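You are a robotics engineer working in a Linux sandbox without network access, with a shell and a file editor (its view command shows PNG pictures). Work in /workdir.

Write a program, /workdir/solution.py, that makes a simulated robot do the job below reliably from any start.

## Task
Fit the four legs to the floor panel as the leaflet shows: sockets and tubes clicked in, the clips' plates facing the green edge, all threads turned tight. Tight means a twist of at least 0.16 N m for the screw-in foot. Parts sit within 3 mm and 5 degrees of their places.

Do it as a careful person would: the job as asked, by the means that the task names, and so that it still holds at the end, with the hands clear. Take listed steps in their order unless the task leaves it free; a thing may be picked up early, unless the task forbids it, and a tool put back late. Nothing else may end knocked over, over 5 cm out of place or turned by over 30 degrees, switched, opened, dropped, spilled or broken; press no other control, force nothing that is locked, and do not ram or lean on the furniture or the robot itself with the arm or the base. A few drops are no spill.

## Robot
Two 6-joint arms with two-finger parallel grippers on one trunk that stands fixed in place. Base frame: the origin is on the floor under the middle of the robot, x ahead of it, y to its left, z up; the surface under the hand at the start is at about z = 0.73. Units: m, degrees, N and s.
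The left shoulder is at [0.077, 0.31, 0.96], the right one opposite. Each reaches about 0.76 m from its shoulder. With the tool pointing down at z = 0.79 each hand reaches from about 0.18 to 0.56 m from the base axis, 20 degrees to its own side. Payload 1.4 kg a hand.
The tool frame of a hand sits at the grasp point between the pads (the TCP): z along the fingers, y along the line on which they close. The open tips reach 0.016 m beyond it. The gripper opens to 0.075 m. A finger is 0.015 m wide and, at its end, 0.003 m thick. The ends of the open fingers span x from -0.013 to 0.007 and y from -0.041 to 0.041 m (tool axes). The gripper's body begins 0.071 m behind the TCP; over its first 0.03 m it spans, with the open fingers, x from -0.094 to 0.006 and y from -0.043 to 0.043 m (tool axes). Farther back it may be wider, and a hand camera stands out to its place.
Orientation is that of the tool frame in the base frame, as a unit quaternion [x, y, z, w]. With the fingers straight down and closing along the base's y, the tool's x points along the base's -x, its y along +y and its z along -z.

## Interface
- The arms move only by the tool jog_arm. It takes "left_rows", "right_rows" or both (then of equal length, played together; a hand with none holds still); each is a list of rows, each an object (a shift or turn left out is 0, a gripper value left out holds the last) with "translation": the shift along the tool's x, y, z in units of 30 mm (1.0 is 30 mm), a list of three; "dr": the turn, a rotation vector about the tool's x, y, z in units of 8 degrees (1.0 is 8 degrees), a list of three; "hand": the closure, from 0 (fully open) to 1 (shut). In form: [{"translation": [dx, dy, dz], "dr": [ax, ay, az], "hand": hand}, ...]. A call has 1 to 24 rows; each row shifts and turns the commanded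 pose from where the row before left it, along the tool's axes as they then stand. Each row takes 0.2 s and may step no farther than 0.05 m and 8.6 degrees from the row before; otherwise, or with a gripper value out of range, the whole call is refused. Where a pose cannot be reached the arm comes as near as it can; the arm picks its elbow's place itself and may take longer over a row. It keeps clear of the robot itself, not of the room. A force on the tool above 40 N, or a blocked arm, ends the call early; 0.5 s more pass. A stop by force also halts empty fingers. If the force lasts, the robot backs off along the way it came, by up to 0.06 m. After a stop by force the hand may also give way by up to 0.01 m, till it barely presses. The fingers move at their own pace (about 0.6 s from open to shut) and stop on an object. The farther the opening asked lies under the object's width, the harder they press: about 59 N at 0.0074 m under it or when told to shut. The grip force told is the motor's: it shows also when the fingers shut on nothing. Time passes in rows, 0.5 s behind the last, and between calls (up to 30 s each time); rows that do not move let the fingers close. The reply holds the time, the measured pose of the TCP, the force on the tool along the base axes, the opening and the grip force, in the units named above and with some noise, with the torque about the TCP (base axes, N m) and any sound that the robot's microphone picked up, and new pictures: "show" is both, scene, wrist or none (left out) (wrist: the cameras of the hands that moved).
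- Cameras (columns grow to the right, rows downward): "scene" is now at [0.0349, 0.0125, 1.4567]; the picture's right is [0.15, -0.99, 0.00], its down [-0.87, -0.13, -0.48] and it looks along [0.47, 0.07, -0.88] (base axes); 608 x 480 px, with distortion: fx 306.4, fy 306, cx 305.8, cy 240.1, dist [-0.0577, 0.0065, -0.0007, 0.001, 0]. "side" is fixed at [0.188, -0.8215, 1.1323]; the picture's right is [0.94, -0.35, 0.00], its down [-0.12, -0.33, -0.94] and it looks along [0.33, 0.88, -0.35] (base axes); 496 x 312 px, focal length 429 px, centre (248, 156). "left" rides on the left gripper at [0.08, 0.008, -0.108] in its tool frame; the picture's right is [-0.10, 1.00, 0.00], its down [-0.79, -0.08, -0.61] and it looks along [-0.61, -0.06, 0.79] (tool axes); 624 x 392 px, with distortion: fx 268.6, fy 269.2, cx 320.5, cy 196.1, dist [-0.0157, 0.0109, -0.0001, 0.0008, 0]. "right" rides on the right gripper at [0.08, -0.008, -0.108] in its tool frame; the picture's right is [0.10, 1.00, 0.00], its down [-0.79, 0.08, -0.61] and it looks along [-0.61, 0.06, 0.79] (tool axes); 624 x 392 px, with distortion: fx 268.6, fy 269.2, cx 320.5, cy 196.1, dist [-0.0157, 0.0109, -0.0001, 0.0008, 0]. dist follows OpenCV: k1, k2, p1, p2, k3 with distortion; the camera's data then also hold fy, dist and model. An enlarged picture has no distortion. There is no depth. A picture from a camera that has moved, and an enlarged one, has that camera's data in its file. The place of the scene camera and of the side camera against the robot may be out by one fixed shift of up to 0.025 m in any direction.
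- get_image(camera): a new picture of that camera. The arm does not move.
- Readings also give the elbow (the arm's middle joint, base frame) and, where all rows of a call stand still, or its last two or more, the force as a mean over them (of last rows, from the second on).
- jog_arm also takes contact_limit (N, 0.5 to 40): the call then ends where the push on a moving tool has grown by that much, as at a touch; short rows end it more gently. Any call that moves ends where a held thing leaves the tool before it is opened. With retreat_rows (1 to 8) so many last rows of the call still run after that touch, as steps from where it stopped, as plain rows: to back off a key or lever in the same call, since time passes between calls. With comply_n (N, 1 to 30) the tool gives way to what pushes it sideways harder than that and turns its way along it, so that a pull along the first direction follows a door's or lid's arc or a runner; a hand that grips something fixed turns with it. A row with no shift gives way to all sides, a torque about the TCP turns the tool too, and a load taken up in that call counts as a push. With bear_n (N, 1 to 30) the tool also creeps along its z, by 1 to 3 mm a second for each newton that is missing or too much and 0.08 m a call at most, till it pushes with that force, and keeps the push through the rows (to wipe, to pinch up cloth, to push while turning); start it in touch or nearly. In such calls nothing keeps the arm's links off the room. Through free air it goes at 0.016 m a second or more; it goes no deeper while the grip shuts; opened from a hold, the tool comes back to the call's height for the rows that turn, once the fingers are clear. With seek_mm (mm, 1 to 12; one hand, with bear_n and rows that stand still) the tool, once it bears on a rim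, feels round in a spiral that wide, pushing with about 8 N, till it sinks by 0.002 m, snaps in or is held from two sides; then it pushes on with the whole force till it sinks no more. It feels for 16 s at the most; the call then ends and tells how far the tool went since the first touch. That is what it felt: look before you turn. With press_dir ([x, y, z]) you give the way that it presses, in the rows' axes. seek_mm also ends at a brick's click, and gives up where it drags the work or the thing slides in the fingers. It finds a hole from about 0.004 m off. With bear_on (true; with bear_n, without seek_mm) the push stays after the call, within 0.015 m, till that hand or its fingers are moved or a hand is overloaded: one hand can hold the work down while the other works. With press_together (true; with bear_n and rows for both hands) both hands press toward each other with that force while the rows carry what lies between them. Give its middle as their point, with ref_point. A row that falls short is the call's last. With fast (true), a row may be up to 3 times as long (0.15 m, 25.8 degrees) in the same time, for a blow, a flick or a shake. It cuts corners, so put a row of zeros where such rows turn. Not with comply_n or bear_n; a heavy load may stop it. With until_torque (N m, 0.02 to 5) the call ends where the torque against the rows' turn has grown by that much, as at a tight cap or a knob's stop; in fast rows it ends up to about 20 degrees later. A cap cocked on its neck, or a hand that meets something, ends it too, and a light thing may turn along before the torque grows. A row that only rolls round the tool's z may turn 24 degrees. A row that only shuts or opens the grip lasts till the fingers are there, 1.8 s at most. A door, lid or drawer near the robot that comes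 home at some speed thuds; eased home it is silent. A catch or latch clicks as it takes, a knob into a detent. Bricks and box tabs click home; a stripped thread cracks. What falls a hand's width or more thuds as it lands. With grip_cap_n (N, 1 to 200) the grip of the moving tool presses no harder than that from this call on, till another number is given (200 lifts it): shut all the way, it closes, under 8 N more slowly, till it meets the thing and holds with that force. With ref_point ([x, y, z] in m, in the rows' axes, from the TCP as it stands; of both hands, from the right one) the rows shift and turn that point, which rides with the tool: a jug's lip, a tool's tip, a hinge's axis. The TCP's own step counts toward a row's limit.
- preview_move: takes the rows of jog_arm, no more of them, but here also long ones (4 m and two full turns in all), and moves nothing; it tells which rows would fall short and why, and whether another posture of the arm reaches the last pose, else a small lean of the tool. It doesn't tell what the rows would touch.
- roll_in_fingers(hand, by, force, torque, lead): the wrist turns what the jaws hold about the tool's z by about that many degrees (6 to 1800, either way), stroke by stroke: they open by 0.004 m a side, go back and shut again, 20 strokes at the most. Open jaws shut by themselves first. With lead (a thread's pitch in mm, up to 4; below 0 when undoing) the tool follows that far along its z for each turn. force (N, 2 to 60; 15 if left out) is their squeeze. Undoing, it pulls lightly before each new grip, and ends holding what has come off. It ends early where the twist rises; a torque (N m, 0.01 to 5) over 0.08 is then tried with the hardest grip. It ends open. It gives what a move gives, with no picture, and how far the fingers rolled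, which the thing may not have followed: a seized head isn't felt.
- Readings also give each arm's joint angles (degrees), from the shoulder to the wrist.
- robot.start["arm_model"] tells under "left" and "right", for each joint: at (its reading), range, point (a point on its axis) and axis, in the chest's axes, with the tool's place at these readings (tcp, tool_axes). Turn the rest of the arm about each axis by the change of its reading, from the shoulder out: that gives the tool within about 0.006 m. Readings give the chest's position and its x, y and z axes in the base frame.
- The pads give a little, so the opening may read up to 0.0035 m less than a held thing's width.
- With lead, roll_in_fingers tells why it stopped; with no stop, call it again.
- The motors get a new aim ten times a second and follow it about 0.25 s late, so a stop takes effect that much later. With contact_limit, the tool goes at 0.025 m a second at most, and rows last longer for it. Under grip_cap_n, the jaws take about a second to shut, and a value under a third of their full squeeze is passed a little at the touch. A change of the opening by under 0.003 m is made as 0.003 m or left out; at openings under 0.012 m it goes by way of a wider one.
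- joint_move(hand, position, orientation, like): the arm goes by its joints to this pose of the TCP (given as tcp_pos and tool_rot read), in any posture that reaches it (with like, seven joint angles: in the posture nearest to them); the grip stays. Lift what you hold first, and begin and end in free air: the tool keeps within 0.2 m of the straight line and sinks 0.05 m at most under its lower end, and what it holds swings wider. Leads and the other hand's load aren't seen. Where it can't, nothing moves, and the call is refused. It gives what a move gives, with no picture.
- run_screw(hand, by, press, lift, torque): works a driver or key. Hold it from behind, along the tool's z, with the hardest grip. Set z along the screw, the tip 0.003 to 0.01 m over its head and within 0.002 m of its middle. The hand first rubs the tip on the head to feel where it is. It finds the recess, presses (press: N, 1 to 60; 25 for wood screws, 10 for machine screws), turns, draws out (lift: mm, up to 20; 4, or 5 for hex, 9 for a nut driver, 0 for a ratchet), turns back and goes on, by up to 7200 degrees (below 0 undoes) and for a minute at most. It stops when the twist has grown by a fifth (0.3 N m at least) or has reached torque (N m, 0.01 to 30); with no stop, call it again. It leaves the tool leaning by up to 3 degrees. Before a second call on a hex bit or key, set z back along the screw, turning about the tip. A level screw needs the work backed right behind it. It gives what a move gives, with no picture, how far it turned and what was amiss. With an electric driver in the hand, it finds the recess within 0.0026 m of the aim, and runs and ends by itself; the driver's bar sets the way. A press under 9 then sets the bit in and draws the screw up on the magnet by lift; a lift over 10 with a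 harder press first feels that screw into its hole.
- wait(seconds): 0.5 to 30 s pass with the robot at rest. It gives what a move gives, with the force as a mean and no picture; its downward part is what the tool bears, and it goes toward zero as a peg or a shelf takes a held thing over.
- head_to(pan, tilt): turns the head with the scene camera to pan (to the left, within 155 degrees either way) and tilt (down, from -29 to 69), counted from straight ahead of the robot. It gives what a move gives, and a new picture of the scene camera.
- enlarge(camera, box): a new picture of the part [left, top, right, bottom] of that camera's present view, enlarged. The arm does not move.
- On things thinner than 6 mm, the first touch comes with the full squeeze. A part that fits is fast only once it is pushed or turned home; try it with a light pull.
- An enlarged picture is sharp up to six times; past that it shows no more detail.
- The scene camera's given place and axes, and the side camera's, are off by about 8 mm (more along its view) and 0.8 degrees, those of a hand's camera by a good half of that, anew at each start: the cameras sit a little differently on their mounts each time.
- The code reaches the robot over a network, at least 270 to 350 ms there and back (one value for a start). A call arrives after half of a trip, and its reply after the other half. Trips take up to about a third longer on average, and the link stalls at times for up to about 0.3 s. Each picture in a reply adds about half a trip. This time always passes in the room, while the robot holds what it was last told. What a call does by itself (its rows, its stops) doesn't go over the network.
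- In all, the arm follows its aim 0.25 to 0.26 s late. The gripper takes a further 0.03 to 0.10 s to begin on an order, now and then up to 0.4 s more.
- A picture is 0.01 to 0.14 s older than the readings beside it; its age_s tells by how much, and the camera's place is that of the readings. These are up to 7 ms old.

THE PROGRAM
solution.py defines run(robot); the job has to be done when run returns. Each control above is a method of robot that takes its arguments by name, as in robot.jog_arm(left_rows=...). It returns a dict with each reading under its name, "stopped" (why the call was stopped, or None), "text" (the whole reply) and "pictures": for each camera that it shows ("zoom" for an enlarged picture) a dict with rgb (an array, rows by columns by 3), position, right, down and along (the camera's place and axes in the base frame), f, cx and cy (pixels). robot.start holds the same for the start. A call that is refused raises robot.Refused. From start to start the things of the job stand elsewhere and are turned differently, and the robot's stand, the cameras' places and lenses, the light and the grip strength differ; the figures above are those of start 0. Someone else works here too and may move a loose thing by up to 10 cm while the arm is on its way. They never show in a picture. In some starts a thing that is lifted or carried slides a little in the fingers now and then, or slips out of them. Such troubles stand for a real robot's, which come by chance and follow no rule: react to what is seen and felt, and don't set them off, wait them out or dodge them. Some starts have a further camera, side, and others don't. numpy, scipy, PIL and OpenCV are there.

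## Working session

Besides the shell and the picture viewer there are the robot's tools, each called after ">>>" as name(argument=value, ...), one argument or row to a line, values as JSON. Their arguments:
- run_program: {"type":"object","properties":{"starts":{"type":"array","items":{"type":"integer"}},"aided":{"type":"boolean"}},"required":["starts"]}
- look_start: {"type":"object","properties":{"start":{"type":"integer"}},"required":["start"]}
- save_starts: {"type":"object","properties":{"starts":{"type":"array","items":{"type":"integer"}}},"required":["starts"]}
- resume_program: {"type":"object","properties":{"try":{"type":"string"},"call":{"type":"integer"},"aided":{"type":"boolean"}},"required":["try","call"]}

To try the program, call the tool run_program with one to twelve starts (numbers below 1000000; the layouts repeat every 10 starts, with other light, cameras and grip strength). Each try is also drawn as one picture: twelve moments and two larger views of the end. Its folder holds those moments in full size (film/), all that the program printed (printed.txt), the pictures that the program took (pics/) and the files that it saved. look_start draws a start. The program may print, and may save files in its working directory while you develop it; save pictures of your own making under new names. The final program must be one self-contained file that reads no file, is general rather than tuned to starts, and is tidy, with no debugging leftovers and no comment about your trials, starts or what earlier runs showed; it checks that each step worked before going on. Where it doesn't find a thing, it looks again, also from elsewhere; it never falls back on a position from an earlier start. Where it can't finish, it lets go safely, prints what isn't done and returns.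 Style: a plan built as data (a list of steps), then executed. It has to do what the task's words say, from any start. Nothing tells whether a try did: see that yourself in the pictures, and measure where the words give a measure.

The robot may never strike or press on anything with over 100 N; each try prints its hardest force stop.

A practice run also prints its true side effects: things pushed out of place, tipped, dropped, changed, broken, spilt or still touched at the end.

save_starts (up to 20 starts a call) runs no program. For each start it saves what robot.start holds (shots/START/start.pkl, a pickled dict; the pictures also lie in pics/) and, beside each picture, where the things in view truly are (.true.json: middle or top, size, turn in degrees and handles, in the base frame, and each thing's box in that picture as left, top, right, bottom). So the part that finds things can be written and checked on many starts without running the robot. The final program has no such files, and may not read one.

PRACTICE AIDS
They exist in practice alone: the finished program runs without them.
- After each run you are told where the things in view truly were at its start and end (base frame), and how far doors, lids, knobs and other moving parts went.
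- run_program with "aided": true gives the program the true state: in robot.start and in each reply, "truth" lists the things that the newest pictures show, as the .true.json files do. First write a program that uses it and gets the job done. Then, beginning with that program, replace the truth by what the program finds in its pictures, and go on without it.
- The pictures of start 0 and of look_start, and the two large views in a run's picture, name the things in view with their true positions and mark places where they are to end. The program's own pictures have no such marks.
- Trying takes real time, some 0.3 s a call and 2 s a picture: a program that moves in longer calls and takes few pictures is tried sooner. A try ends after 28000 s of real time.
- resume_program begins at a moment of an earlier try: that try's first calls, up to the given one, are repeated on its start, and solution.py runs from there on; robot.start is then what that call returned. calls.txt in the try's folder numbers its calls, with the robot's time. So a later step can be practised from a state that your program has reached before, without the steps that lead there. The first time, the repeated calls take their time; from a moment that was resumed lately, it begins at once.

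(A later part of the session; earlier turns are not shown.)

```bash
cd /workdir && cat src/i_main.py && cat mont.py && ls runs/033_start4343/pics | grep png | tail -80 | tr '\n' ' '
```

```text
# --------------------------------------------------------------------------------------
# The plan and its execution
# --------------------------------------------------------------------------------------

MOST_TRIES = 8                                      # at one step


def set_up(cell, dither):
    cell.find_board()
    cell.survey()
    for arm in reversed(cell.arms.values()):
        cell.calibrate(arm)


def make_room(cell, dither):
    for _ in range(6):
        move = plan_making_room(cell)
        if move is None:
            return
        carry_out(cell, move, None)


def inspect(cell, dither):
    cell.survey()


def clear_hand(cell, arm):
    """After a failure: sets down or lets go of what the hand holds, and draws the hand back."""
    part = arm.held
    if part and part.state == "held" and arm.width > 0.012:
        arm.relax()
        arm.rise(max(0.9 - arm.tool[2, 3], 0))
        cell.look_in_hand(arm)
        set_down(cell, arm, plan_rest(cell, arm))
    elif abs(arm.goal - park_joints(arm.side)).max() > DEG:
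        arm.relax()
        arm.held = None
        if part and part.state == "held":
            cell.bench.parts.remove(part)
        if arm.opening == 0:
            arm.grasp(min(max(arm.width, 0.035) + 0.014, OPEN))
        arm.draw_back(STAND_OFF)


def put_down_anywhere(cell, arm):
    """Lowers what the hand holds till it touches something, and opens."""
    part, arm.held = arm.held, None
    if part in cell.bench.parts and part.state == "held":
        cell.bench.parts.remove(part)
        with contextlib.suppress(Trouble):
            arm.rise(min(0, BOARD_TOP + 0.012 - arm.tool[2, 3]), contact_limit=8)
    arm.grasp(min(arm.width + 0.014, OPEN))
    arm.draw_back(STAND_OFF)


def recover(cell):
    """Empties and parks both hands."""
    for arm in sorted(cell.arms.values(), key=lambda arm: -abs(arm.goal - park_joints(arm.side)).max()):
        for way_out in (clear_hand, clear_hand, put_down_anywhere):
            try:
                way_out(cell, arm)
                cell.park(arm)
                break
            except cell.setbacks as trouble:
                print(f"While clearing the {arm.side} hand: {trouble}.")


@dataclass
class Step:
    text: str
    action: callable
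    part: tuple = ()                                # the kind and the leg, in a step that fits a part
    passed: bool = False
    tries: int = 0

    def done(self, cell):
        return cell.bench is not None and cell.bench.fitted(*self.part) if self.part else self.passed


def make_plan():
    def steps(action, kind, words):
        return [Step(words.format(leg + 1), action, (k, leg)) for k, leg in ORDER if k == kind]

    return [Step("find the kit and learn where the hands are", set_up),
            *steps(click_in, "socket", "click in the socket of leg {}"),
            Step("move parts that the legs would hem in", make_room),
            *steps(click_in, "tube", "click in the tube of leg {}"),
            *steps(slide_on, "clip", "slide a clip onto leg {}, its plate toward the green edge"),
            *steps(screw_in, "foot", "screw in the foot of leg {} till it is tight"),
            Step("park the hands and inspect the work", inspect)]


def execute(cell, plan):
    """Does the first step that is not done, again and again; after a failure the bench is surveyed anew."""
    unsure = False
    while True:
        step = next((step for step in plan if not step.done(cell)), None)
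        if step is None or step.tries >= MOST_TRIES:
            return
        try:
            if unsure and plan[0].passed:
                cell.survey()
            else:
                plan[-1].passed = False
                step.action(cell, *step.part, dither=1.5 * max(0, step.tries - 1))
                step.passed, step.tries = True, step.tries + 1
            unsure = False
        except cell.setbacks as trouble:
            print(f"While trying to {step.text}: {trouble}.")
            step.tries, unsure = step.tries + 1, True
            if cell.bench:
                recover(cell)


def run(robot):
    cell, plan = Cell(robot), make_plan()
    try:
        execute(cell, plan)
    finally:
        if cell.bench:
            recover(cell)
        left = [step.text for step in plan if not step.done(cell)]
        print("Not done: " + "; ".join(left) + "." if left else "All four legs are fitted.")
import sys
from PIL import Image, ImageDraw
def mont(items,out,W=420,H=265,cols=4):
    im=Image.new('RGB',(W*cols,H*(-(-len(items)//cols))))
    for i,(d,n) in enumerate(items):
        a=Image.open('runs/%s/pics/%s.png'%(d,n)).convert('RGB'); a.thumbnail((W,H)); a=a.point(lambda v:int(255*(v/255)**.7)); im.paste(a,((i%cols)*W,(i//cols)*H)); ImageDraw.Draw(im).text(((i%cols)*W+4,(i//cols)*H+4),n,fill=(255,255,0))
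    im.save(out)
if __name__=='__main__': mont([(sys.argv[1],n) for n in sys.argv[2:]],'/tmp/m.png')
422_zoom.png 426_left.png 427_zoom.png 435_left.png 436_zoom.png 529_left.png 530_zoom.png 538_left.png 539_zoom.png 545_left.png 546_zoom.png 553_left.png 554_zoom.png 636_right.png 637_zoom.png 642_right.png 643_zoom.png 648_right.png 649_zoom.png 663_left.png 664_zoom.png 748_right.png 749_zoom.png 756_right.png 757_zoom.png 763_right.png 764_zoom.png 779_left.png 781_zoom.png 862_scene.png 863_zoom.png 864_zoom.png 865_zoom.png 866_zoom.png 867_zoom.png 868_zoom.png 869_zoom.png 870_zoom.png 871_zoom.png 872_zoom.png 875_left.png 876_zoom.png 887_left.png 888_zoom.png 897_left.png 898_zoom.png 906_left.png 907_zoom.png 922_scene.png 923_zoom.png 924_zoom.png 925_zoom.png 926_zoom.png 927_zoom.png 928_zoom.png 929_zoom.png 930_zoom.png 931_zoom.png 932_zoom.png 934_left.png 935_zoom.png 943_left.png 944_zoom.png 953_left.png 954_zoom.png 963_left.png 964_zoom.png 980_scene.png 981_zoom.png 982_zoom.png 983_zoom.png 984_zoom.png 985_zoom.png 986_zoom.png 987_zoom.png 988_zoom.png 989_zoom.png 990_zoom.png 992_left.png 993_zoom.png 
```

```bash
cd /workdir && cat src/g_plan.py
```

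```text
# --------------------------------------------------------------------------------------
# Choosing grasps, and resting places where one grasp cannot do it all
# --------------------------------------------------------------------------------------

STAND_OFF = 0.048                                   # the hand looks at a part from this far back
HOVER = 0.018                                       # and at a leg with the part this far above it
MOST_DEFLECTION = 20 * DEG                          # of a joint, in a short push
MOVE_COST = 10.0
END_ON_COST = {"socket": 1.0, "tube": 6.0, "foot": 5.0, "clip": 0.0}    # seen along its axis, a part hides its tilt
ENTRIES = [(room * MM, shift(0, aside * MM, -short * MM), cost) for room, aside, short, cost in (
    (7, 0, 0, 0), (4, 0, 0, 1), (4, 0, 4, 1.8), (4, 3, 0, 2), (4, -3, 0, 2), (4, 7, 0, 4), (4, -7, 0, 4))]


@dataclass
class Grasp:
    """The tool's pose in a part's frame. On a round part it may be spun about the part's axis."""
    tool: np.ndarray
    width: float
    cost: float = 0.0
    seats: bool = True                              # whether the part can be put on its leg with it

    @property
    def lean(self):
        """From along the part's axis; above zero the hand's camera sees the part's side."""
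        return np.arctan2(-self.tool[2, 0], -self.tool[2, 2])


def grasps_of(kind, *groups):
    """The grasps at each (place in mm, width, cost, seats, leans, azimuths) in which the hand clears the part."""
    shape, grasps = SHAPES[kind], []
    for place, width, cost, seats, leans, azimuths in groups:
        for lean, azimuth in itertools.product(leans, azimuths):
            tool = pose(tool_axes(azimuth * DEG, lean * DEG), np.array(place) * MM) @ shift(*-PAD)
            spread_out, shut = hand_balls((width + 2 * min(width, 7)) * MM), hand_balls(width * MM)
            way_in = np.array([tool @ shift(0, 0, -back) for back in np.linspace(0, STAND_OFF, 13)])
            if ((shape.distance(apply(way_in, spread_out[:, :3])) - spread_out[:, 3]).min() > 0.8 * MM
                    and (shape.distance(apply(tool, shut[:, :3])) - shut[:, 3]).min() > -0.8 * MM):
                end_on = abs(unit(apply(tool, LENS) - shape.middle)[2]) > np.cos(19 * DEG)
                grasps.append(Grasp(tool, width * MM, cost + end_on * END_ON_COST[kind], seats))
    return grasps


ALL_LEANS = [*range(-170, -60, 10), *range(-60, 60, 5), *range(60, 181, 10)]
RING_AZIMUTHS = [base + turn for base in (0, 180) for turn in (0, -20, 20, -38, 38)]
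GRASPS = {
    "socket": grasps_of("socket", ((0, 0, 20), 41, 0, True, ALL_LEANS, [0]), ((0, 0, 2), 56, 3, False, ALL_LEANS, [0])),
    "tube": grasps_of("tube", *(((0, 0, z), 32, cost, z > 40, ALL_LEANS, [0])
                                for z, cost in ((20, 0.3), (34, 0.2), (48, 0.2), (62, 0.1), (77, 0), (85, 0.5)))),
    "foot": grasps_of("foot", *(((0, 0, z), 46.5, cost, True, ALL_LEANS, [0])
                                for z, cost in ((9, 0), (2, 0.3), (14, 0.3))),
                      ((0, 0, -16), 19.4, 0.5, False, ALL_LEANS, [0])),
    "clip": grasps_of("clip", ((0, 0, 15), 41.6, 0, True, (-10, 0, 10), RING_AZIMUTHS),
                      ((0, 0, 17), 41.6, 0.2, True, (-35, -22, 22, 32, 40, 46), RING_AZIMUTHS),
                      ((0, 0, 9), 41.6, 1, False, range(-130, 131, 20), (0, 180)),
                      *(((-7.5, y, 17), 53, 2, False, (-110, -90, -70, -35, -20, 0, 20, 32, 40, 46, 70, 90, 110),
                         (90, -90)) for y in (-12, 12))),
}
PLATE_PINCHES = grasps_of("clip", *(((-32.2, end * y, 12), 4.5, 0, True, leans, [end * azimuth]) for end in (-1, 1)
                                    for y, azimuth, leans in ((21.5, 90, range(-50, -9, 5)), (20, -90, (55, 60, 65)))))


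def spins_of(kind, step):
    return pose(rot(np.arange(0, 360, step)[:, None] * DEG * EZ)) if SHAPES[kind].round else np.eye(4)[None]


def torque_per_newton(side, q):
    """The joint torques that press straight down at the TCP."""
    return -jacobian(side, q)[..., 2, :]


def firmest_push(side, q):
    return MOST_DEFLECTION / abs(torque_per_newton(side, q) / STIFFNESS).max(-1)


def weigh_entries(bench, arm, tools, width, part, lift, slack=0.0):
    """For each tool pose, the cost of getting the fingers there and away again, and the entry that does it best.

    An entry is the room left for each finger (little at a clip's plate) and an offset of the hand. A loose part may be
    taken less deeply or off its middle, and a lying tube rolls aside. With slack, the hand may come that much closer.
    """
    loose = part is not None and part.state == "loose"
    slack += 3.5 * MM if loose and part.hemmed else 0.0
    count = 7 if loose and part.kind == "tube" and abs(part.pose[2, 2]) < 0.3 else 5 if loose else 2
    costs, chosen = np.full(len(tools), np.inf), np.zeros(len(tools), int)
    unsettled = np.arange(len(tools))
    for number, (room, offset, cost) in enumerate(ENTRIES[:count]):
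        unsettled = unsettled[costs[unsettled] > cost + 0.3]
        if len(unsettled) and room < max(width, 5 * MM):
            at = tools[unsettled] @ offset
            way = [at @ shift(0, 0, -back) for back in (0, 0.018, STAND_OFF)]
            way += [shift(0, 0, up) @ at for up in (lift / 2, lift)]
            q, joint_room = arm.model.joints(np.array(way))
            centres, radii = arm.balls(q, width + 2 * room, loaded=False)
            gap = bench.gap(centres, radii + np.clip(0.3 * radii - 0.5 * MM, 0, 5 * MM), [part], 0.008).min(0)
            joint_room = joint_room.min(0)
            reached = joint_room > (0 if slack else 2 * DEG)
            cramped = np.maximum(1.25 - gap / (4 * MM), 0) ** 2 + np.maximum(1.25 - joint_room / (8 * DEG), 0) ** 2
            total = np.where(reached & (gap > 0.7 * MM - slack), cost + 3 * cramped, np.inf)
            chosen[unsettled[total < costs[unsettled]]] = number
            costs[unsettled] = np.minimum(costs[unsettled], total)
            unsettled = unsettled[reached & (gap > -0.012)]
    return costs, chosen


class Options:
    """What it costs each arm to take or leave a part at one pose, with each grasp and spin.

    The costs start out hopeful; check() adds what it takes to keep clear of the things round about.
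    """

    def __init__(self, bench, kind, place, grasps, arms, part=None, seated=False, step=15):
        self.bench, self.place, self.grasps, self.arms, self.part = bench, place, grasps, arms, part
        self.lift = 0.0 if seated and part else SEATS[kind].depth + HOVER if seated else 0.04
        tools = (place @ spins_of(kind, step))[None] @ np.array([grasp.tool for grasp in grasps])[:, None]
        lean = angle(tools[..., :3, 2], -EZ)
        extremes = np.array([[89, 0, -122], [-76, 0, -84], [-3, 10, 0], [-3, -10, 0]]) * MM
        lowest = (apply(tools, extremes)[..., 2] - [0.02, 0.02, 0, 0]).min(-1)
        usable = (lean < 80 * DEG) & (lowest > TABLE_TOP + 0.003)
        own = np.array([grasp.cost for grasp in grasps])[:, None] + (3 if seated else 1.2) * (lean / (45 * DEG)) ** 2
        if seated:
            usable &= np.array([grasp.seats for grasp in grasps])[:, None]
            own += np.array([1.5 * (-58 * DEG < grasp.lean < -18 * DEG) for grasp in grasps])[:, None]
        self.tools, self.costs = tools, np.full((len(arms),) + lean.shape, np.inf)
        for costs, arm in zip(self.costs, arms):
            q, room = arm.model.joints(tools[usable])
            cost = np.where(room > 3.5 * DEG, own[usable] + 3 * np.maximum(1 - room / (16 * DEG), 0) ** 2, np.inf)
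            cost += 0.5 * (q[:, 5] / 1.5) ** 2 + 0.5 * q[:, 4] ** 2
            if seated and kind in SNAP_IN:
                reached = np.isfinite(cost)
                cost[reached] += np.clip((40 - firmest_push(arm.side, q[reached])) / 3, 0, 20 if part else 5)
            costs[usable] = cost
        self.cost = self.costs.min(-1)
        self.checked = ~np.isfinite(self.cost)

    def add(self, cost):
        self.costs += cost
        self.cost += cost

    def check(self, a, g):
        if not self.checked[a, g]:
            costs = self.costs[a, g]
            spins = np.flatnonzero(np.isfinite(costs))
            costs[spins] += weigh_entries(self.bench, self.arms[a], self.tools[g, spins], self.grasps[g].width,
                                          self.part, self.lift)[0]
            self.cost[a, g], self.checked[a, g] = costs.min(), True

    def best(self, bias=0.0):
        """The arm, grasp and tool pose that cost least, with a bias for each."""
        while True:
            total = self.costs + bias
            a, g, spin = np.unravel_index(total.argmin(), total.shape)
            if not np.isfinite(total[a, g, spin]):
                raise Trouble("the hand has no room for that grasp")
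            if self.checked[a, g]:
                return self.arms[a], self.grasps[g], self.tools[g, spin]
            self.check(a, g)


def resting_places(bench, kind, lying):
    """Poses at which a part can be set down, spread over the flat and free woodwork; the roomiest first."""
    shape, balls, found = SHAPES[kind], PART_BALLS[kind], []
    if kind == "clip":
        ways = spun(EY * -90, 6) if lying else spun(EX * 0, 8)
    else:
        ways = tilted(({"socket": 109, "tube": 90, "foot": 93}[kind], 8)) if lying else tilted((0, 1))
    grid = corners(np.arange(-0.15, 0.171, 0.02), np.arange(-0.43, 0.431, 0.02), [0])
    disc = np.concatenate([circle(1, 0), circle(0.55, 0, 9)])
    for R in ways:
        poses = pose(R, grid - R @ shape.middle * [1, 1, 0] - EZ * (shape.points @ R[2]).min())
        centres = apply(poses, balls[:, :3])
        under, round_about = (ground(centres[:, :, None] + radii[:, None, None] * disc, bench.panel, holes=holes)
                              for radii, holes in ((balls[:, 3] + MM, True), (balls[:, 3] + 0.022, False)))
        level = ground(centres, bench.panel, holes=True).min(1)
        flat = (under == level[:, None, None]).all((1, 2)) & (round_about.max((1, 2)) <= level)
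        flat &= (level != PANEL_TOP) | (apply(inverse(bench.panel), centres)[..., 0].min(1) > -0.075)    # off its marks
        poses[:, 2, 3] += level
        free = bench.gap(apply(poses, balls[:, :3]), balls[:, 3], (), 0.08, woodwork=False)
        merit = np.where(flat & (free > 0.015), free + 2 * (level - BOARD_TOP), -np.inf)
        for _ in range(12 if len(ways) > 1 else 30):
            best = merit.argmax()
            if np.isfinite(merit[best]):
                found.append((merit[best], poses[best]))
                merit[norm(grid - grid[best], axis=1) < (0.09 if len(ways) > 1 else 0.05)] = -np.inf
    return [place for _, place in sorted(found, key=lambda pair: -pair[0])]


@dataclass
class Move:
    part: Part
    arm: Arm
    grasp: Grasp
    place: np.ndarray                               # where it is set down on the way; None: it goes to its leg
    cost: float


def cheapest_chain(sources, stations, goal, bias, direct):
    """The first move of the cheapest way, by up to three moves, from a source over stations to the goal."""
    stops, count = sources + stations + [goal], len(sources)
    table = np.array([stop.cost.ravel() for stop in stops], np.float32) + np.float32(bias / 2)
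    hops = np.array([(table + row).min(1) for row in table]) + MOVE_COST
    hops[:, :count] = np.inf
    np.fill_diagonal(hops, np.inf)
    hops[:count, -1] += 0 if direct else np.inf
    while True:
        to_go, onward = np.append(np.full(len(stops) - 1, np.inf), 0), []
        for _ in range(3):
            onward.append((hops + to_go).argmin(1))
            to_go = np.append((hops + to_go).min(1)[:-1], 0)
        trail = [int(to_go[:count].argmin())]
        if not np.isfinite(to_go[trail[0]]):
            return None
        while trail[-1] < len(stops) - 1:
            trail.append(onward.pop()[trail[-1]])
        ways = [np.unravel_index((table[i] + table[j]).argmin(), goal.cost.shape) for i, j in zip(trail, trail[1:])]
        doubtful = [(i, way) for way, *ends in zip(ways, trail, trail[1:]) for i in ends if not stops[i].checked[way]]
        if not doubtful:
            first, second, (a, g) = stops[trail[0]], stops[trail[1]], ways[0]
            place = None if second is goal else second.place
            return Move(first.part, goal.arms[a], goal.grasps[g], place, to_go[trail[0]])
        for i, way in doubtful:
            stops[i].check(*way)
        for i in {i for i, _ in doubtful}:
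            table[i] = stops[i].cost.ravel() + bias / 2
            least = (table + table[i]).min(1) + MOVE_COST
            hops[i], hops[:, i] = (np.where(np.isfinite(line), least, np.inf) for line in (hops[i], hops[:, i]))


def plan_move(cell, parts, leg, dither=0.0, now=None, then=None):
    """The next move that brings one of these parts, all of one kind, toward the leg; None where there is no way.

    With a bench as it will be then, the part is only set down where it can wait. Dither varies the choice.
    """
    kind, arms, now = parts[0].kind, list(cell.arms.values()), now or cell.bench
    bench, grasps = copy.copy(then or now), GRASPS[kind]
    bench.berth = 0.0
    bias = cell.random.uniform(0, dither, len(arms) * len(grasps))
    sources = [Options(now, kind, part.pose, grasps, arms, part, step=10) for part in parts]
    for source in sources:
        source.add(cell.random.uniform(0, dither))
    goal = Options(bench, kind, bench.seat(kind, leg), grasps, arms, seated=True)
    stations, move = [], cheapest_chain(sources, [], goal, bias, not then)
    for lying, good_enough in ((False, 2.3 * MOVE_COST), (True, 3.8 * MOVE_COST)):
        if move is None or move.cost > good_enough + dither:
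            for place in resting_places(bench, kind, lying):
                stations.append(Options(bench, kind, place, grasps, arms, step=20))
                stations[-1].add(4.0 if then and bench.on_panel(place[:3, 3]) else 0.0)
            move = cheapest_chain(sources, stations, goal, bias, not then)
    return move


def plan_making_room(cell):
    """A move that takes a part from where the legs, once they stand, would keep the hands from it."""
    bench = cell.bench
    for part in bench.parts:
        if part.state == "loose" and not part.shifted and norm(part.middle[:2] - LEG_PLACES, axis=1).min() < 0.2:
            if plan_move(cell, [part], LAST_LEG, now=bench.ahead(part.kind, berth=0.015)) is None:
                move = plan_move(cell, [part], LAST_LEG, then=bench.ahead(part.kind))
                if move:
                    return move
    return None


def plan_next(cell, kind, leg, dither):
    """The next move toward having a part of this kind on the leg, if need be one that clears a neighbour away."""
    bench, parts = cell.bench, cell.bench.loose(kind)
    if not parts:
        raise Trouble(f"no loose {kind} is to be seen")
    in_the_way = [part for part in parts if bench.on_panel(part.middle)]
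    move = (in_the_way and plan_move(cell, in_the_way, leg, dither)) or plan_move(cell, parts, leg, dither)
    places = np.array([part.middle for part in parts] + [bench.seat(kind, leg)[:3, 3]])
    apart = {other: norm(other.middle - places, axis=1).min() for other in bench.parts
             if other.state == "loose" and other.kind != kind}
    for other in sorted(apart, key=lambda other: (other.shifted, apart[other])):
        if move is None and apart[other] < 0.16:
            move = plan_move(cell, [other], LAST_LEG, dither, then=bench.ahead(other.kind))
    if move is None:
        for part in parts:
            part.hemmed = True
        move = plan_move(cell, parts, leg, dither)
    if move is None:
        raise Trouble(f"no {kind} can be brought to leg {leg + 1}")
    return move


def plan_rest(cell, arm):
    """The roomiest place at which the held part can be set down as it lies in the fingers."""
    kind, grasp = arm.held.kind, Grasp(inverse(arm.grip), arm.width)
    for lying in (False, True):
        for place in resting_places(cell.bench.ahead(kind), kind, lying):
            with contextlib.suppress(Trouble):
                Options(cell.bench, kind, place, [grasp], [arm]).best()
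                return place
    raise Trouble(f"there is no place to set the {kind} down")


def plan_strokes(cell, foot, dither):
    """The arm and grasp that best turn a foot on its leg, and the spins at which a stroke begins and ends."""
    step, seat = 5 * DEG, cell.bench.seat("foot", foot.leg)
    best = (-np.inf,)
    for arm, grasp in itertools.product(cell.arms.values(), GRASPS["foot"]):
        if grasp.cost == 0 and -11 * DEG < grasp.lean < 71 * DEG:
            tools = seat @ spins_of("foot", 5) @ grasp.tool
            q, room = arm.model.joints(np.array([tools, shift(0, 0, -0.01) @ tools, tools @ shift(0, 0, -0.03),
                                                 tools @ shift(0, 0, -STAND_OFF)]))
            good = (room[:2].min(0) > 7 * DEG) & (room[2] > 2 * DEG) & (q[0, :, 2] > 30 * DEG)
            bias = cell.random.uniform(0, dither / 2) - 5 * (grasp.lean > 51 * DEG)     # the head slips in such a grip
            if good.any():
                centres, radii = arm.balls(q[1, good], grasp.width + 0.018, loaded=False)
                good[good] = cell.bench.gap(centres, radii, [foot], 0.012) > 4 * MM
            for first in np.flatnonzero(good):
                length = int(np.append(np.roll(good, -first)[:25], False).argmin()) - 1
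                spanned = np.roll(q[0], -first, 0)[:length + 1]
                merit = length * step - 2 * abs(grasp.lean) - 0.2 * abs(spanned[:, 5]).max() + bias
                midway = (first + length // 2) % len(tools)
                if length * step > 20 * DEG and room[3, midway] > 2 * DEG and merit > best[0]:
                    best = (merit, arm, grasp, (first + length) * step, first * step)
    if len(best) == 1:
        raise Trouble(f"no hand has room to turn the foot of leg {foot.leg + 1}")
    return best[1:]
```

```bash
cd /workdir && cat src/f_move.py
```

```text
# --------------------------------------------------------------------------------------
# Getting about and looking
# --------------------------------------------------------------------------------------

def park_joints(side):
    azimuth = -MIRROR[side] * 80 * DEG
    place = ARM_BASE[side] + heading(azimuth) * 0.28 + EZ * 0.04
    return solve_joints(side, pose(tool_axes(azimuth, 10 * DEG), place))[0]


HEAD_LOOKS = ((0, 58), (14, 52), (-14, 64))         # pan, tilt


def gap_between(centres, radii, others, other_radii):
    gaps = norm(centres[..., :, None, :] - others[..., None, :, :], axis=-1) - radii[:, None] - other_radii
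    return gaps.min((-1, -2))


class Cell:
    """The robot at its bench: both arms, the head's camera and what is known of the parts."""

    def __init__(self, robot):
        self.robot = robot
        self.arms = {side: Arm(robot, side, np.eye(4)) for side in SIDES}
        self.bench = None
        self.head_frame = None                      # the base frame in the board's frame, as the head's camera has it
        self.random = np.random.default_rng(0)
        self.setbacks = (Trouble, robot.Refused, np.linalg.LinAlgError, cv2.error)

    def other(self, arm):
        return self.arms[SIDES[arm.side == SIDES[0]]]

    # ---- ways through free air

    def _way(self, arm, stops, width):
        """Samples a path through joint angles; returns them, the gap at each and the motion between them."""
        path = [stops[0][None]]
        for a, b in zip(stops, stops[1:]):
            path.append(np.linspace(a, b, int(abs(b - a).max() / (5 * DEG)) + 3)[1:])
        path = np.concatenate(path)
        centres, radii = arm.balls(path, width)
        gaps = self.bench.gap(centres, radii)
        others, other_radii = self.other(arm).balls(self.other(arm).q)
        if norm(centres[:, -10:, None] - others[-10:], axis=-1).min() < 0.45:
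            gaps = np.minimum(gaps, gap_between(centres, radii, others, other_radii))
        return path, gaps, norm(np.diff(centres, axis=0), axis=-1).max(1)

    def _climb(self, arm, q, width):
        """A way out of a narrow place: small steps of the joints, each to where there is most room and height."""
        way = [q]
        while len(way) < 16 and self.bench.gap(*arm.balls(way[-1], width)) < 0.045:
            steps = self.random.uniform(-1, 1, (150, 6)) * np.array([1.2, 2, 2, 3, 3, 3]) * DEG
            tries = np.clip(way[-1] + steps, JOINT_LOW + DEG, JOINT_HIGH - DEG)
            centres, radii = arm.balls(tries, width)
            way.append(tries[(self.bench.gap(centres, radii) + 0.3 * centres[..., 2].min(1)).argmax()])
        return way[1:]

    def _detours(self, arm, q, width):
        """Lists of ways to joint angles q, as their corners; the plainest come first."""
        def raised(joints):
            T = arm.model.tool(joints)
            inward = unit((apply(arm.model.base, ARM_BASE[arm.side]) - T[:3, 3]) * [1, 1, 0])
            moves = [EZ * 0.05, EZ * 0.11, EZ * 0.05 + inward * 0.04, EZ * 0.12 + inward * 0.07, -T[:3, 2] * 0.07]
            options, room = arm.model.joints(pose(p=np.array(moves)) @ T)
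            return [[]] + [[option] for option in options[room > 3 * DEG]]

        yield [[]]
        ups, downs = raised(arm.goal), raised(q)
        high = np.array([(arm.goal[0] + q[0]) / 2, 5 * DEG, 85 * DEG, 55 * DEG, 0, (arm.goal[5] + q[5]) / 2])
        yield [a + b for a, b in zip(ups[1:], downs[1:])]
        yield [a + b for a in ups for b in downs]
        yield [a + [high] + b for a in ups for b in downs]
        up, down = self._climb(arm, arm.goal, width), self._climb(arm, q, width)[::-1]
        yield [up + down, up + [high] + down]

    def route(self, arm, q, width):
        """The quickest clear path to joint angles q, in rows that are the shorter the closer things are."""
        best = (np.inf, None, None, 0)
        for vias in self._detours(arm, q, width):
            for via in vias:
                path, gaps, moves = self._way(arm, [arm.goal, *via, q], width)
                travelled = np.concatenate([[0], np.cumsum(moves)])
                needed = np.minimum(gaps[0] + 0.25 * travelled, gaps[-1] + 0.25 * (travelled[-1] - travelled))
                lack = max(0, (np.minimum(needed, 0.02) - 3 * MM - gaps).max())
                times = np.concatenate([[0], np.cumsum(moves / np.clip(np.minimum(gaps[1:], gaps[:-1]), 0.012, 0.055))])
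                cost = times[-1] + 3000 * lack
                if cost < best[0] and (lack == 0 or gaps[1:-1].min() > min(gaps[0], gaps[-1], 6 * MM) - MM):
                    best = (cost, path, times, lack)
            if best[1] is not None and best[3] == 0:
                break
        _, path, times, _ = best
        if path is None:
            raise Trouble(f"no clear way for the {arm.side} arm")
        ticks = np.linspace(0, times[-1], int(times[-1]) + 2)
        ticks = np.concatenate([ticks[1:-1], [ticks[-1] - 0.3 * ticks[1]], ticks[-1:]])
        return np.stack([np.interp(ticks, times, column) for column in path.T], 1)

    def travel(self, arm, q, opening=None, **options):
        if abs(q - arm.goal).max() > 20 * DEG:
            arm.model.local = np.eye(4)
        if opening is not None and opening < arm.width - 0.01 and self.bench.gap(*arm.balls(arm.q, opening)) > 0.01:
            arm.grasp(opening)
        path = self.route(arm, q, None if opening is None else max(arm.width, opening))
        arm.opening = arm.opening if opening is None else opening
        arm.follow(path, **options)

    def travel_to(self, arm, T, **options):
        self.park(self.other(arm))
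        q, room = arm.model.joints(T)
        if room < 0:
            raise Trouble(f"the {arm.side} arm cannot reach that far")
        self.travel(arm, q, **options)

    def park(self, arm):
        q = park_joints(arm.side)
        if abs(arm.goal - q).max() > DEG:
            self.travel(arm, q, rest=0)
        if arm.adrift:
            arm.jump(q)

    # ---- the hands' cameras

    def hide_hand(self, view, arm):
        """Hides the hand that carries the view's camera."""
        tool = view.camera @ inverse(arm.model.lens())
        view.hide([apply(tool, piece) for piece in hand_pieces(arm.width)], int(view.focal[0] / 130) + 1)
        return view

    def hide_parts(self, view, keep=(), within=np.inf):
        """Hides the parts that are within so far of the camera, but for those to keep."""
        for part in self.bench.parts:
            ahead = (part.middle - view.eye) @ view.camera[:3, 2]
            if part not in keep and ahead > 0.05 and norm(part.middle - view.eye) < within:
                view.hide(part.pieces, int(view.focal[0] * (3 if part.state == "held" else 1.5) * MM / ahead) + 1)
        return view

    def wrist_view(self, arm):
        if arm.picture is None:
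            arm.send([arm.aim] * 2, show=True)
        if arm.held and arm.held.state == "held":
            arm.held.pose = arm.tool @ arm.grip
        return self.hide_hand(View(arm.picture, arm.model.camera(arm.q)), arm)

    def close_view(self, arm, part):
        """An enlarged picture of a part from the hand's camera."""
        view = self.wrist_view(arm)
        pixels = view.project(apply(part.pose, part.shape.points))
        low, high = pixels.min(0), pixels.max(0)
        half = view.size * np.clip(((high - low) / view.size).max() * 1.5, 1 / 6, 1) / 2
        middle = np.clip((low + high) / 2, half, view.size - half)
        box = np.round(np.concatenate([middle - half, middle + half])).astype(int).tolist()
        return self.hide_hand(View(self.robot.enlarge(camera=arm.side, box=box)["pictures"]["zoom"], view.camera), arm)

    def fix_mount(self, arm):
        """Finds the camera's true place on the hand from the outline of the open fingers."""
        view = View(arm.picture, arm.model.mount)
        fits = [fit(Fingers(arm.width), view, pose(p=view.camera[:3, 2] * depth), spread(0.005, 0.45),
                    (16, 10, 6, 3, 2), pivot=view.eye, in_pixels=True, expected=np.eye(4))
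                for depth in (0, -0.008, 0.008)]
        best = max(fits, key=lambda found: found.edges.support)
        if best.edges.support > 0.72:
            arm.model.learn_mount(inverse(best.pose) @ arm.model.mount, spread(0.4 * MM, 3.0))
        return best.edges.support > 0.72

    def fix(self, arm, leg=None):
        """Corrects where the hand is from the woodwork in its picture, and from what stands on the given leg.

        Returns whether that worked.
        """
        bench, view = self.bench, self.wrist_view(arm)
        pivot = apply(arm.tool, EZ * 0.04)
        doubt = arm.model.doubt(arm.q, pivot)
        size = np.sqrt(np.trace(doubt[:3, :3])) + 0.15 * np.sqrt(np.trace(doubt[3:, 3:]))
        standing = [bench.on_leg(kind, leg) for kind in SNAP_IN if leg is not None and bench.fitted(kind, leg)]
        landmarks = []
        if standing:
            own_view = self.hide_parts(view.copy(), standing, norm(standing[0].middle - view.eye) + 0.01)
            landmarks = [(own_view, LEG if len(standing) > 1 else SHAPES["socket"], shift(*LEG_PLACES[leg], PANEL_TOP))]
        self.hide_parts(view)
        near, wide = (8, 5, 3, 2), (16, 12, 8, 5, 3, 2)
        for far_off, play, reaches in ((size > 0.012, 0.5 * MM, wide if size > 0.005 else near),
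                                       (False, 4 * MM, wide), (True, 4 * MM, wide)):
            moved = view.copy()
            if far_off:
                doubt = doubt + spread(0.007, 1)
                search_camera(moved, bench.panel, pivot, np.sqrt(doubt[0, 0]), np.sqrt(doubt[3, 3]) / DEG)
            panel, covariance, fixed, top = locate_camera(moved, bench.panel, pivot, 4 * doubt + spread(0.002, 0.5),
                                                          play, reaches, landmarks)
            hits = np.concatenate([fixed.hit, top.hit])
            enough = hits.sum() > 30 or (hits.sum() > 11 and hits.mean() > 0.8 and reaches is near)
            if enough and all(len(edges.hit) < 25 or edges.support > 0.45 for edges in (fixed, top)):
                arm.model.learn(arm.q, moved.camera, pivot, covariance)
                bench.move_panel(panel)
                return True
        return False

    def sight(self, arm, part):
        """Finds a part's exact pose with the hand's camera. Returns whether it is about where it was thought to be."""
        loose, view = part.leg is None, self.close_view(arm, part)
        carriers = [self.bench.on_leg(kind, part.leg) for kind in SNAP_IN if not loose]
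        self.hide_parts(view, [part, *carriers], norm(part.middle - view.eye))
        if not loose and len(Edges(view, part.shape, part.pose, MM).hit) < 35:      # hidden by what is above it
            return True
        if loose:
            doubt = spread([0.003, 0.003, 0.002], [3, 3, 10])
            steps = [(x, y, 0, 0, 0, turn * DEG)
                     for x, y, turn in corners((-0.007, 0, 0.007), (-0.007, 0, 0.007), (-12, 0, 12))]
        else:
            doubt = spread([0.0015, 0.0015, 0.003], [2, 2, 6])
            turns = corners((-6, 0, 6), (-6, 0, 6), [0]) if part.shape.round else corners([0], [0], range(-24, 25, 12))
            steps = [(0, 0, z, *turn * DEG) for z in (-0.006, 0, 0.006, 0.012) for turn in turns]
        found = fit_widely(part.shape, view, part.pose, doubt, apply(part.pose, part.shape.middle * loose), steps,
                           0.8 if not loose and part.kind in SNAP_IN else 0.7)
        if part.kind == "tube" and loose:
            found = right_way_round(view, found, doubt)
        if found.edges.support < 0.45:
            return False
        slide = rested(part.shape, found.pose, view.eye, self.bench.panel) @ inverse(found.pose)
        if loose and 1.5 * MM < norm(slide[:3, 3]) < 7 * MM:    # it lies on the woodwork, so the hand is that far off
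            found.pose, arm.model.local = slide @ found.pose, slide @ arm.model.local
        change, part.pose = mismatch(part.pose, found.pose, part.middle), found.pose
        return norm(change[:3]) < 0.009 and norm(change[3:]) < 12 * DEG

    def look_in_hand(self, arm):
        """Finds how the held part lies in the fingers. Returns how far its leading end has shifted."""
        part, before = arm.held, arm.grip
        view = self.close_view(arm, part)
        self.hide_parts(view, [part], norm(part.middle - view.eye))
        view.camera, doubt = arm.model.lens(), spread([0.003, 0.001, 0.003], [1.5, 5, 3])
        slides = [(x, 0, z, 0, turn * DEG, 0)
                  for x, z, turn in corners((-0.006, 0, 0.006), (-0.006, 0, 0.006), range(-24, 25, 12))]
        if part.kind == "tube" and angle(apply(inverse(before), view.eye) - part.shape.middle, -EZ) < 22 * DEG:
            found = fit(part.shape, view, before, doubt / 4, CLOSE_REACHES, PAD)    # its closed end shows no tilt
        else:
            found = fit_widely(part.shape, view, before, doubt, PAD, slides, 0.8)
        if part.kind == "tube":
            found = right_way_round(view, found, doubt)
        if found.edges.support < 0.4:
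            raise Trouble(f"the {part.kind} is not to be made out in the fingers")
        arm.grip = found.pose
        tip = EZ * SEATS[part.kind].tip
        return norm(apply(arm.grip, tip) - apply(before, tip))

    def look_down(self, arm, x, y, lean=0, turn=0, tilt=0, reach=None):
        """Holds the open hand over the bench, toward the place x, y, and takes a picture. Returns whether it can."""
        shoulder = apply(arm.model.base, ARM_BASE[arm.side])
        toward, m = np.array([x, y]) - shoulder[:2], -MIRROR[arm.side]
        azimuth = np.arctan2(toward[1], toward[0])
        axes = tool_axes(azimuth, lean * DEG) @ rot(EX * m * tilt * DEG) @ rot(EZ * m * turn * DEG)
        place = shoulder + heading(azimuth) * (reach or np.clip(norm(toward), 0.3, 0.45)) - EZ * 0.025
        if arm.model.joints(pose(axes, place))[1] < 2 * DEG:
            return False
        self.travel_to(arm, pose(axes, place), opening=OPEN, show=True, rest=3)
        return True

    def calibrate(self, arm):
        """Shows the board to the hand's camera from several postures."""
        mounted = False
        for y, reach, lean, turn, tilt in ((0.2, 0.37, 0, 0, 0), (0.05, 0.42, 5, -60, 20), (0.25, 0.40, 5, 60, -15),
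                                           (0.05, 0.48, 25, 0, 0), (0.3, 0.36, -10, -20, 10), (0.15, 0.4, 0, 30, 0)):
            needed = not mounted or len(arm.model.fixes) < 4
            if needed and self.look_down(arm, 0, -MIRROR[arm.side] * y, lean, turn, tilt, reach):
                mounted = mounted or self.fix_mount(arm)
                self.fix(arm)
        if len(arm.model.fixes) < 2:
            raise Trouble(f"the {arm.side} hand's camera cannot make out the board")
        self.bench.base = nudged(arm.model.base, arm.model.x[:6])

    # ---- the head's camera

    def find_board(self):
        for side, arm in self.arms.items():
            arm.jump(park_joints(side))
        for pan, tilt in HEAD_LOOKS:
            picture = self.robot.head_to(pan=pan, tilt=tilt)["pictures"]["scene"]
            view = View(picture, stated_camera(picture))
            board = search_board(view)
            if board is None:
                continue
            view.camera = inverse(board) @ view.camera
            if locate_camera(view, np.eye(4), EZ * 0.75, spread(0.02, 2), 0.002, (5, 3, 2))[2].support > 0.35:
                self.head_frame = view.camera @ inverse(stated_camera(picture))
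                board = inverse(self.head_frame)
                yaw = np.arctan2(board[1, 0], board[0, 0])
                base = inverse(pose(rot(EZ * yaw), apply(board, EZ * 0.75) * [1, 1, 0]))
                self.bench = Bench(base)
                for arm in self.arms.values():
                    arm.model.base = base
                return
        raise Trouble("the kit's board is not to be seen")

    def head_view(self, pan, tilt):
        """A sharp view of the whole bench, put together from enlarged pictures; it also tells where the panel lies."""
        bench, picture = self.bench, self.robot.head_to(pan=pan, tilt=tilt)["pictures"]["scene"]
        overview = View(picture, self.head_frame @ stated_camera(picture))
        locate_camera(overview, bench.panel, EZ * 0.75, spread(0.008, 1), 0.002, (6, 4, 3, 2))
        zone = overview.project(corners((TABLE[0], 0.235), TABLE[2:4], (TABLE_TOP, 0.775)))
        low, high = np.maximum(zone.min(0), 0), np.minimum(zone.max(0), overview.size)
        size = overview.size / 4.8
        xs, ys = (np.linspace(a, b - n, int(np.ceil((b - a - 8) / (n - 8)))) for a, b, n in zip(low, high, size))
        boxes = [np.round([x, y, x + size[0], y + size[1]]).astype(int).tolist() for x, y in itertools.product(xs, ys)]
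        view = stitched(overview, [self.robot.enlarge(camera="scene", box=box)["pictures"]["zoom"] for box in boxes])
        for start in (bench.panel, search_panel(view)):
            moved = self.hide_parts(view.copy())
            panel, _, fixed, top = locate_camera(moved, start, EZ * 0.75, spread(0.004, 0.4), 0.006, (18, 10, 6, 3, 2))
            if min(fixed.support, top.support) > 0.45:
                bench.move_panel(panel)
                return view.copy(camera=moved.camera)
        raise Trouble("the panel is not to be made out")

    # ---- taking stock

    def check_legs(self, view):
        """Sees what is on each leg, save for sockets and tubes that have clicked in."""
        bench, finder = self.bench, Finder(view.copy(), self.bench.panel)
        for kind, leg in reversed(ORDER):
            part, carrier = bench.on_leg(kind, leg), SEATS[kind].carrier
            if (carrier is None or bench.fitted(carrier, leg)) and not (kind in SNAP_IN and bench.fitted(kind, leg)):
                guess = finder.seated(kind, bench.seat(kind, leg))
                if guess.score > (0.45 if part else 0.6):
                    if part is None:
                        part = Part(kind, guess.pose, "placed", leg)
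                        bench.parts.append(part)
                    part.pose = guess.pose
                    part.state = part.state if bench.looks_home(part, 3 * DEG) else "placed"
                elif part and part.state != "fitted":
                    bench.parts.remove(part)
            if bench.on_leg(kind, leg):
                finder.claim(SHAPES[kind], bench.on_leg(kind, leg).pose)

    def search(self, view, last_seen=()):
        """Adds the parts that are missing and show in the view, looking first where some were last seen."""
        finder = Finder(view, self.bench.panel)
        for part in self.bench.parts:
            if (part.middle - view.eye) @ view.camera[:3, 2] > 0.05:
                finder.claim(part.shape, part.pose)
        hints = [Guess(part.kind, part.pose, False) for part in last_seen]
        for guess in sorted(finder.search(hints), key=by_score, reverse=True):
            if self.bench.missing(guess.kind) > 0:
                self.bench.parts.append(Part(guess.kind, guess.pose))

    def survey(self):
        """Takes stock of the bench anew with the head's camera, turning the head for what is missing."""
        bench, seen = self.bench, False
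        last_seen = [part for part in bench.parts if part.state == "loose"]
        for arm in self.arms.values():
            self.park(arm)
        for pan, tilt in HEAD_LOOKS:
            if not seen or any(bench.missing(kind) > 0 for kind in SEATS):
                try:
                    view = self.head_view(pan, tilt)
                except Trouble:
                    continue
                if not seen:
                    bench.parts = [part for part in bench.parts if part.state != "loose"]
                    self.check_legs(view)
                self.search(view, () if seen else last_seen)
                seen = True
        if not seen:
            raise Trouble("the panel is not to be made out")
        for part in sorted(last_seen, key=lambda part: not part.shifted):   # out of the head's sight, till a hand looks
            if bench.missing(part.kind) > 0 and all(norm(part.middle - other.middle) > 0.028 for other in bench.parts):
                bench.parts.append(part)

    def sweep(self, kind):
        """Looks for a missing part from close by, with the hands' cameras."""
        for arm, y, (x, lean) in itertools.product(self.arms.values(), (0.08, 0.28, 0.48), ((-0.2, -15), (0.05, 5))):
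            if not self.bench.loose(kind) and self.look_down(arm, x, -MIRROR[arm.side] * y, lean):
                self.fix(arm)
                self.search(self.wrist_view(arm))
```

```bash
cd /workdir && ls runs/033_start4343/pics | grep png | sort -n | tr '\n' ' ' | fold -w 4000; echo; sed -n 690,870p runs/033_start4343/calls.txt | awk '{printf "%s:%s:%s ", $1,$2,$4}' | fold -w 4000
```

```text
000_left.png 000_right.png 000_scene.png 000_side.png 003_scene.png 004_scene.png 005_zoom.png 006_zoom.png 007_zoom.png 008_zoom.png 009_zoom.png 010_zoom.png 011_zoom.png 012_zoom.png 013_zoom.png 014_zoom.png 015_right.png 017_right.png 018_right.png 020_right.png 024_left.png 026_left.png 027_left.png 029_left.png 032_left.png 033_zoom.png 041_left.png 043_zoom.png 047_left.png 049_zoom.png 065_left.png 067_zoom.png 073_left.png 074_zoom.png 078_left.png 079_zoom.png 098_left.png 100_zoom.png 105_left.png 107_zoom.png 111_left.png 112_zoom.png 123_left.png 124_zoom.png 132_left.png 133_zoom.png 138_left.png 139_zoom.png 158_right.png 159_zoom.png 166_right.png 167_zoom.png 174_right.png 175_zoom.png 194_left.png 195_zoom.png 204_left.png 205_zoom.png 208_left.png 209_zoom.png 233_right.png 234_zoom.png 241_right.png 243_zoom.png 248_right.png 249_zoom.png 269_right.png 270_zoom.png 279_right.png 280_zoom.png 292_left.png 294_zoom.png 301_left.png 302_zoom.png 307_left.png 308_zoom.png 321_left.png 322_zoom.png 332_left.png 333_zoom.png 336_left.png 337_zoom.png 346_left.png 347_zoom.png 351_left.png 352_zoom.png 361_left.png 362_zoom.png 372_left.png 373_zoom.png 383_left.png 384_zoom.png 390_left.png 391_zoom.png 405_left.png 406_zoom.png 411_left.png 412_zoom.png 421_left.png 422_zoom.png 426_left.png 427_zoom.png 435_left.png 436_zoom.png 529_left.png 530_zoom.png 538_left.png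 539_zoom.png 545_left.png 546_zoom.png 553_left.png 554_zoom.png 636_right.png 637_zoom.png 642_right.png 643_zoom.png 648_right.png 649_zoom.png 663_left.png 664_zoom.png 748_right.png 749_zoom.png 756_right.png 757_zoom.png 763_right.png 764_zoom.png 779_left.png 781_zoom.png 862_scene.png 863_zoom.png 864_zoom.png 865_zoom.png 866_zoom.png 867_zoom.png 868_zoom.png 869_zoom.png 870_zoom.png 871_zoom.png 872_zoom.png 875_left.png 876_zoom.png 887_left.png 888_zoom.png 897_left.png 898_zoom.png 906_left.png 907_zoom.png 922_scene.png 923_zoom.png 924_zoom.png 925_zoom.png 926_zoom.png 927_zoom.png 928_zoom.png 929_zoom.png 930_zoom.png 931_zoom.png 932_zoom.png 934_left.png 935_zoom.png 943_left.png 944_zoom.png 953_left.png 954_zoom.png 963_left.png 964_zoom.png 980_scene.png 981_zoom.png 982_zoom.png 983_zoom.png 984_zoom.png 985_zoom.png 986_zoom.png 987_zoom.png 988_zoom.png 989_zoom.png 990_zoom.png 992_left.png 993_zoom.png 1003_left.png 1004_zoom.png 1017_scene.png 1018_zoom.png 1019_zoom.png 1020_zoom.png 1021_zoom.png 1022_zoom.png 1023_zoom.png 1024_zoom.png 1025_zoom.png 1026_zoom.png 1027_zoom.png 1028_scene.png 1029_zoom.png 1030_zoom.png 1031_zoom.png 1032_zoom.png 1033_zoom.png 1034_zoom.png 1035_zoom.png 1036_zoom.png 1037_zoom.png 1038_zoom.png 1039_scene.png 1040_zoom.png 1041_zoom.png 1042_zoom.png 1043_zoom.png 1044_zoom.png 1045_zoom.png 1046_zoom.png 1047_zoom.png 1048_zoom.png 1049_zoom.png 1050_scene.png 1051_zoom.png 1052_zoom.png 1053_zoom.png 1054_zoom.png 1055_zoom.png 1056_zoom.png 1057_zoom.png 1058_zoom.png 1059_zoom.png 1060_zoom.png 
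690:1422.4:jog_arm 691:1424.4:jog_arm 692:1425.8:jog_arm 693:1427.4:jog_arm 694:1429.2:jog_arm 695:1432.9:jog_arm 696:1436.3:jog_arm 697:1436.8:enlarge 698:1438.2:jog_arm 699:1439.6:jog_arm 700:1441.0:jog_arm 701:1442.4:jog_arm 702:1443.8:jog_arm 703:1445.1:jog_arm 704:1445.5:enlarge 705:1447.2:jog_arm 706:1448.6:jog_arm 707:1450.0:jog_arm 708:1451.4:jog_arm 709:1452.8:jog_arm 710:1454.8:jog_arm 711:1456.4:jog_arm 712:1458.0:jog_arm 713:1459.5:jog_arm 714:1461.1:jog_arm 715:1463.3:jog_arm 716:1467.6:jog_arm 717:1471.6:jog_arm 718:1472.6:joint_move 719:1477.0:jog_arm 720:1477.6:enlarge 721:1479.4:jog_arm 722:1480.8:jog_arm 723:1482.2:jog_arm 724:1484.2:jog_arm 725:1486.4:jog_arm 726:1489.4:jog_arm 727:1491.5:jog_arm 728:1496.1:jog_arm 729:1498.3:jog_arm 730:1501.3:jog_arm 731:1504.1:jog_arm 732:1506.1:jog_arm 733:1510.8:jog_arm 734:1513.0:jog_arm 735:1516.0:jog_arm 736:1518.8:jog_arm 737:1520.8:jog_arm 738:1525.4:jog_arm 739:1527.7:jog_arm 740:1530.7:jog_arm 741:1533.5:jog_arm 742:1535.5:jog_arm 743:1540.1:jog_arm 744:1542.3:jog_arm 745:1545.3:jog_arm 746:1548.1:jog_arm 747:1550.2:jog_arm 748:1554.8:jog_arm 749:1557.2:jog_arm 750:1560.2:jog_arm 751:1563.0:jog_arm 752:1565.0:jog_arm 753:1569.7:jog_arm 754:1571.7:jog_arm 755:1574.7:jog_arm 756:1577.5:jog_arm 757:1579.1:jog_arm 758:1583.7:jog_arm 759:1585.9:jog_arm 760:1588.9:jog_arm 761:1591.8:jog_arm 762:1593.8:jog_arm 763:1598.4:jog_arm 764:1600.4:jog_arm 765:1603.4:jog_arm 766:1605.0:jog_arm 767:1606.6:jog_arm 768:1608.2:jog_arm 769:1609.8:jog_arm 770:1611.5:jog_arm 771:1612.8:jog_arm 772:1614.3:jog_arm 773:1616.3:jog_arm 774:1621.1:jog_arm 775:1623.6:jog_arm 776:1625.2:jog_arm 777:1626.9:jog_arm 778:1628.5:jog_arm 779:1630.1:jog_arm 780:1631.7:jog_arm 781:1633.1:jog_arm 782:1634.5:jog_arm 783:1635.9:jog_arm 784:1637.3:jog_arm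 785:1638.7:jog_arm 786:1640.1:jog_arm 787:1641.5:jog_arm 788:1643.0:jog_arm 789:1644.6:jog_arm 790:1647.8:jog_arm 791:1649.6:jog_arm 792:1651.0:jog_arm 793:1652.4:jog_arm 794:1653.8:jog_arm 795:1655.4:jog_arm 796:1657.8:jog_arm 797:1661.4:jog_arm 798:1662.5:joint_move 799:1663.8:head_to 800:1664.2:enlarge 801:1664.7:enlarge 802:1665.2:enlarge 803:1665.6:enlarge 804:1666.1:enlarge 805:1666.5:enlarge 806:1667.0:enlarge 807:1667.4:enlarge 808:1667.9:enlarge 809:1668.3:enlarge 810:1674.5:jog_arm 811:1680.3:jog_arm 812:1685.9:jog_arm 813:1686.4:enlarge 814:1688.2:jog_arm 815:1689.6:jog_arm 816:1691.0:jog_arm 817:1693.0:jog_arm 818:1694.4:jog_arm 819:1696.0:jog_arm 820:1697.5:jog_arm 821:1698.9:jog_arm 822:1700.5:jog_arm 823:1702.7:jog_arm 824:1704.3:jog_arm 825:1704.8:enlarge 826:1706.6:jog_arm 827:1708.0:jog_arm 828:1709.4:jog_arm 829:1711.5:jog_arm 830:1713.1:jog_arm 831:1714.5:jog_arm 832:1716.1:jog_arm 833:1718.5:jog_arm 834:1720.1:jog_arm 835:1720.7:enlarge 836:1722.4:jog_arm 837:1723.8:jog_arm 838:1725.9:jog_arm 839:1727.5:jog_arm 840:1728.9:jog_arm 841:1730.5:jog_arm 842:1732.7:jog_arm 843:1734.3:jog_arm 844:1734.9:enlarge 845:1736.7:jog_arm 846:1738.2:jog_arm 847:1740.2:jog_arm 848:1741.8:jog_arm 849:1743.2:jog_arm 850:1744.7:jog_arm 851:1746.3:jog_arm 852:1748.7:jog_arm 853:1750.1:jog_arm 854:1752.7:jog_arm 855:1758.0:jog_arm 856:1763.2:jog_arm 857:1764.2:joint_move 858:1765.5:head_to 859:1766.0:enlarge 860:1766.4:enlarge 861:1766.8:enlarge 862:1767.3:enlarge 863:1767.8:enlarge 864:1768.2:enlarge 865:1768.7:enlarge 866:1769.1:enlarge 867:1769.5:enlarge 868:1770.0:enlarge 869:1779.8:jog_arm 870:1785.4:jog_arm 
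```

```bash
cd /workdir && python mont.py 033_start4343 875_left 876_zoom 887_left 888_zoom 897_left 898_zoom 906_left 907_zoom 934_left 935_zoom 943_left 944_zoom 953_left 954_zoom 963_left 964_zoom
```

```text
(no output)
```

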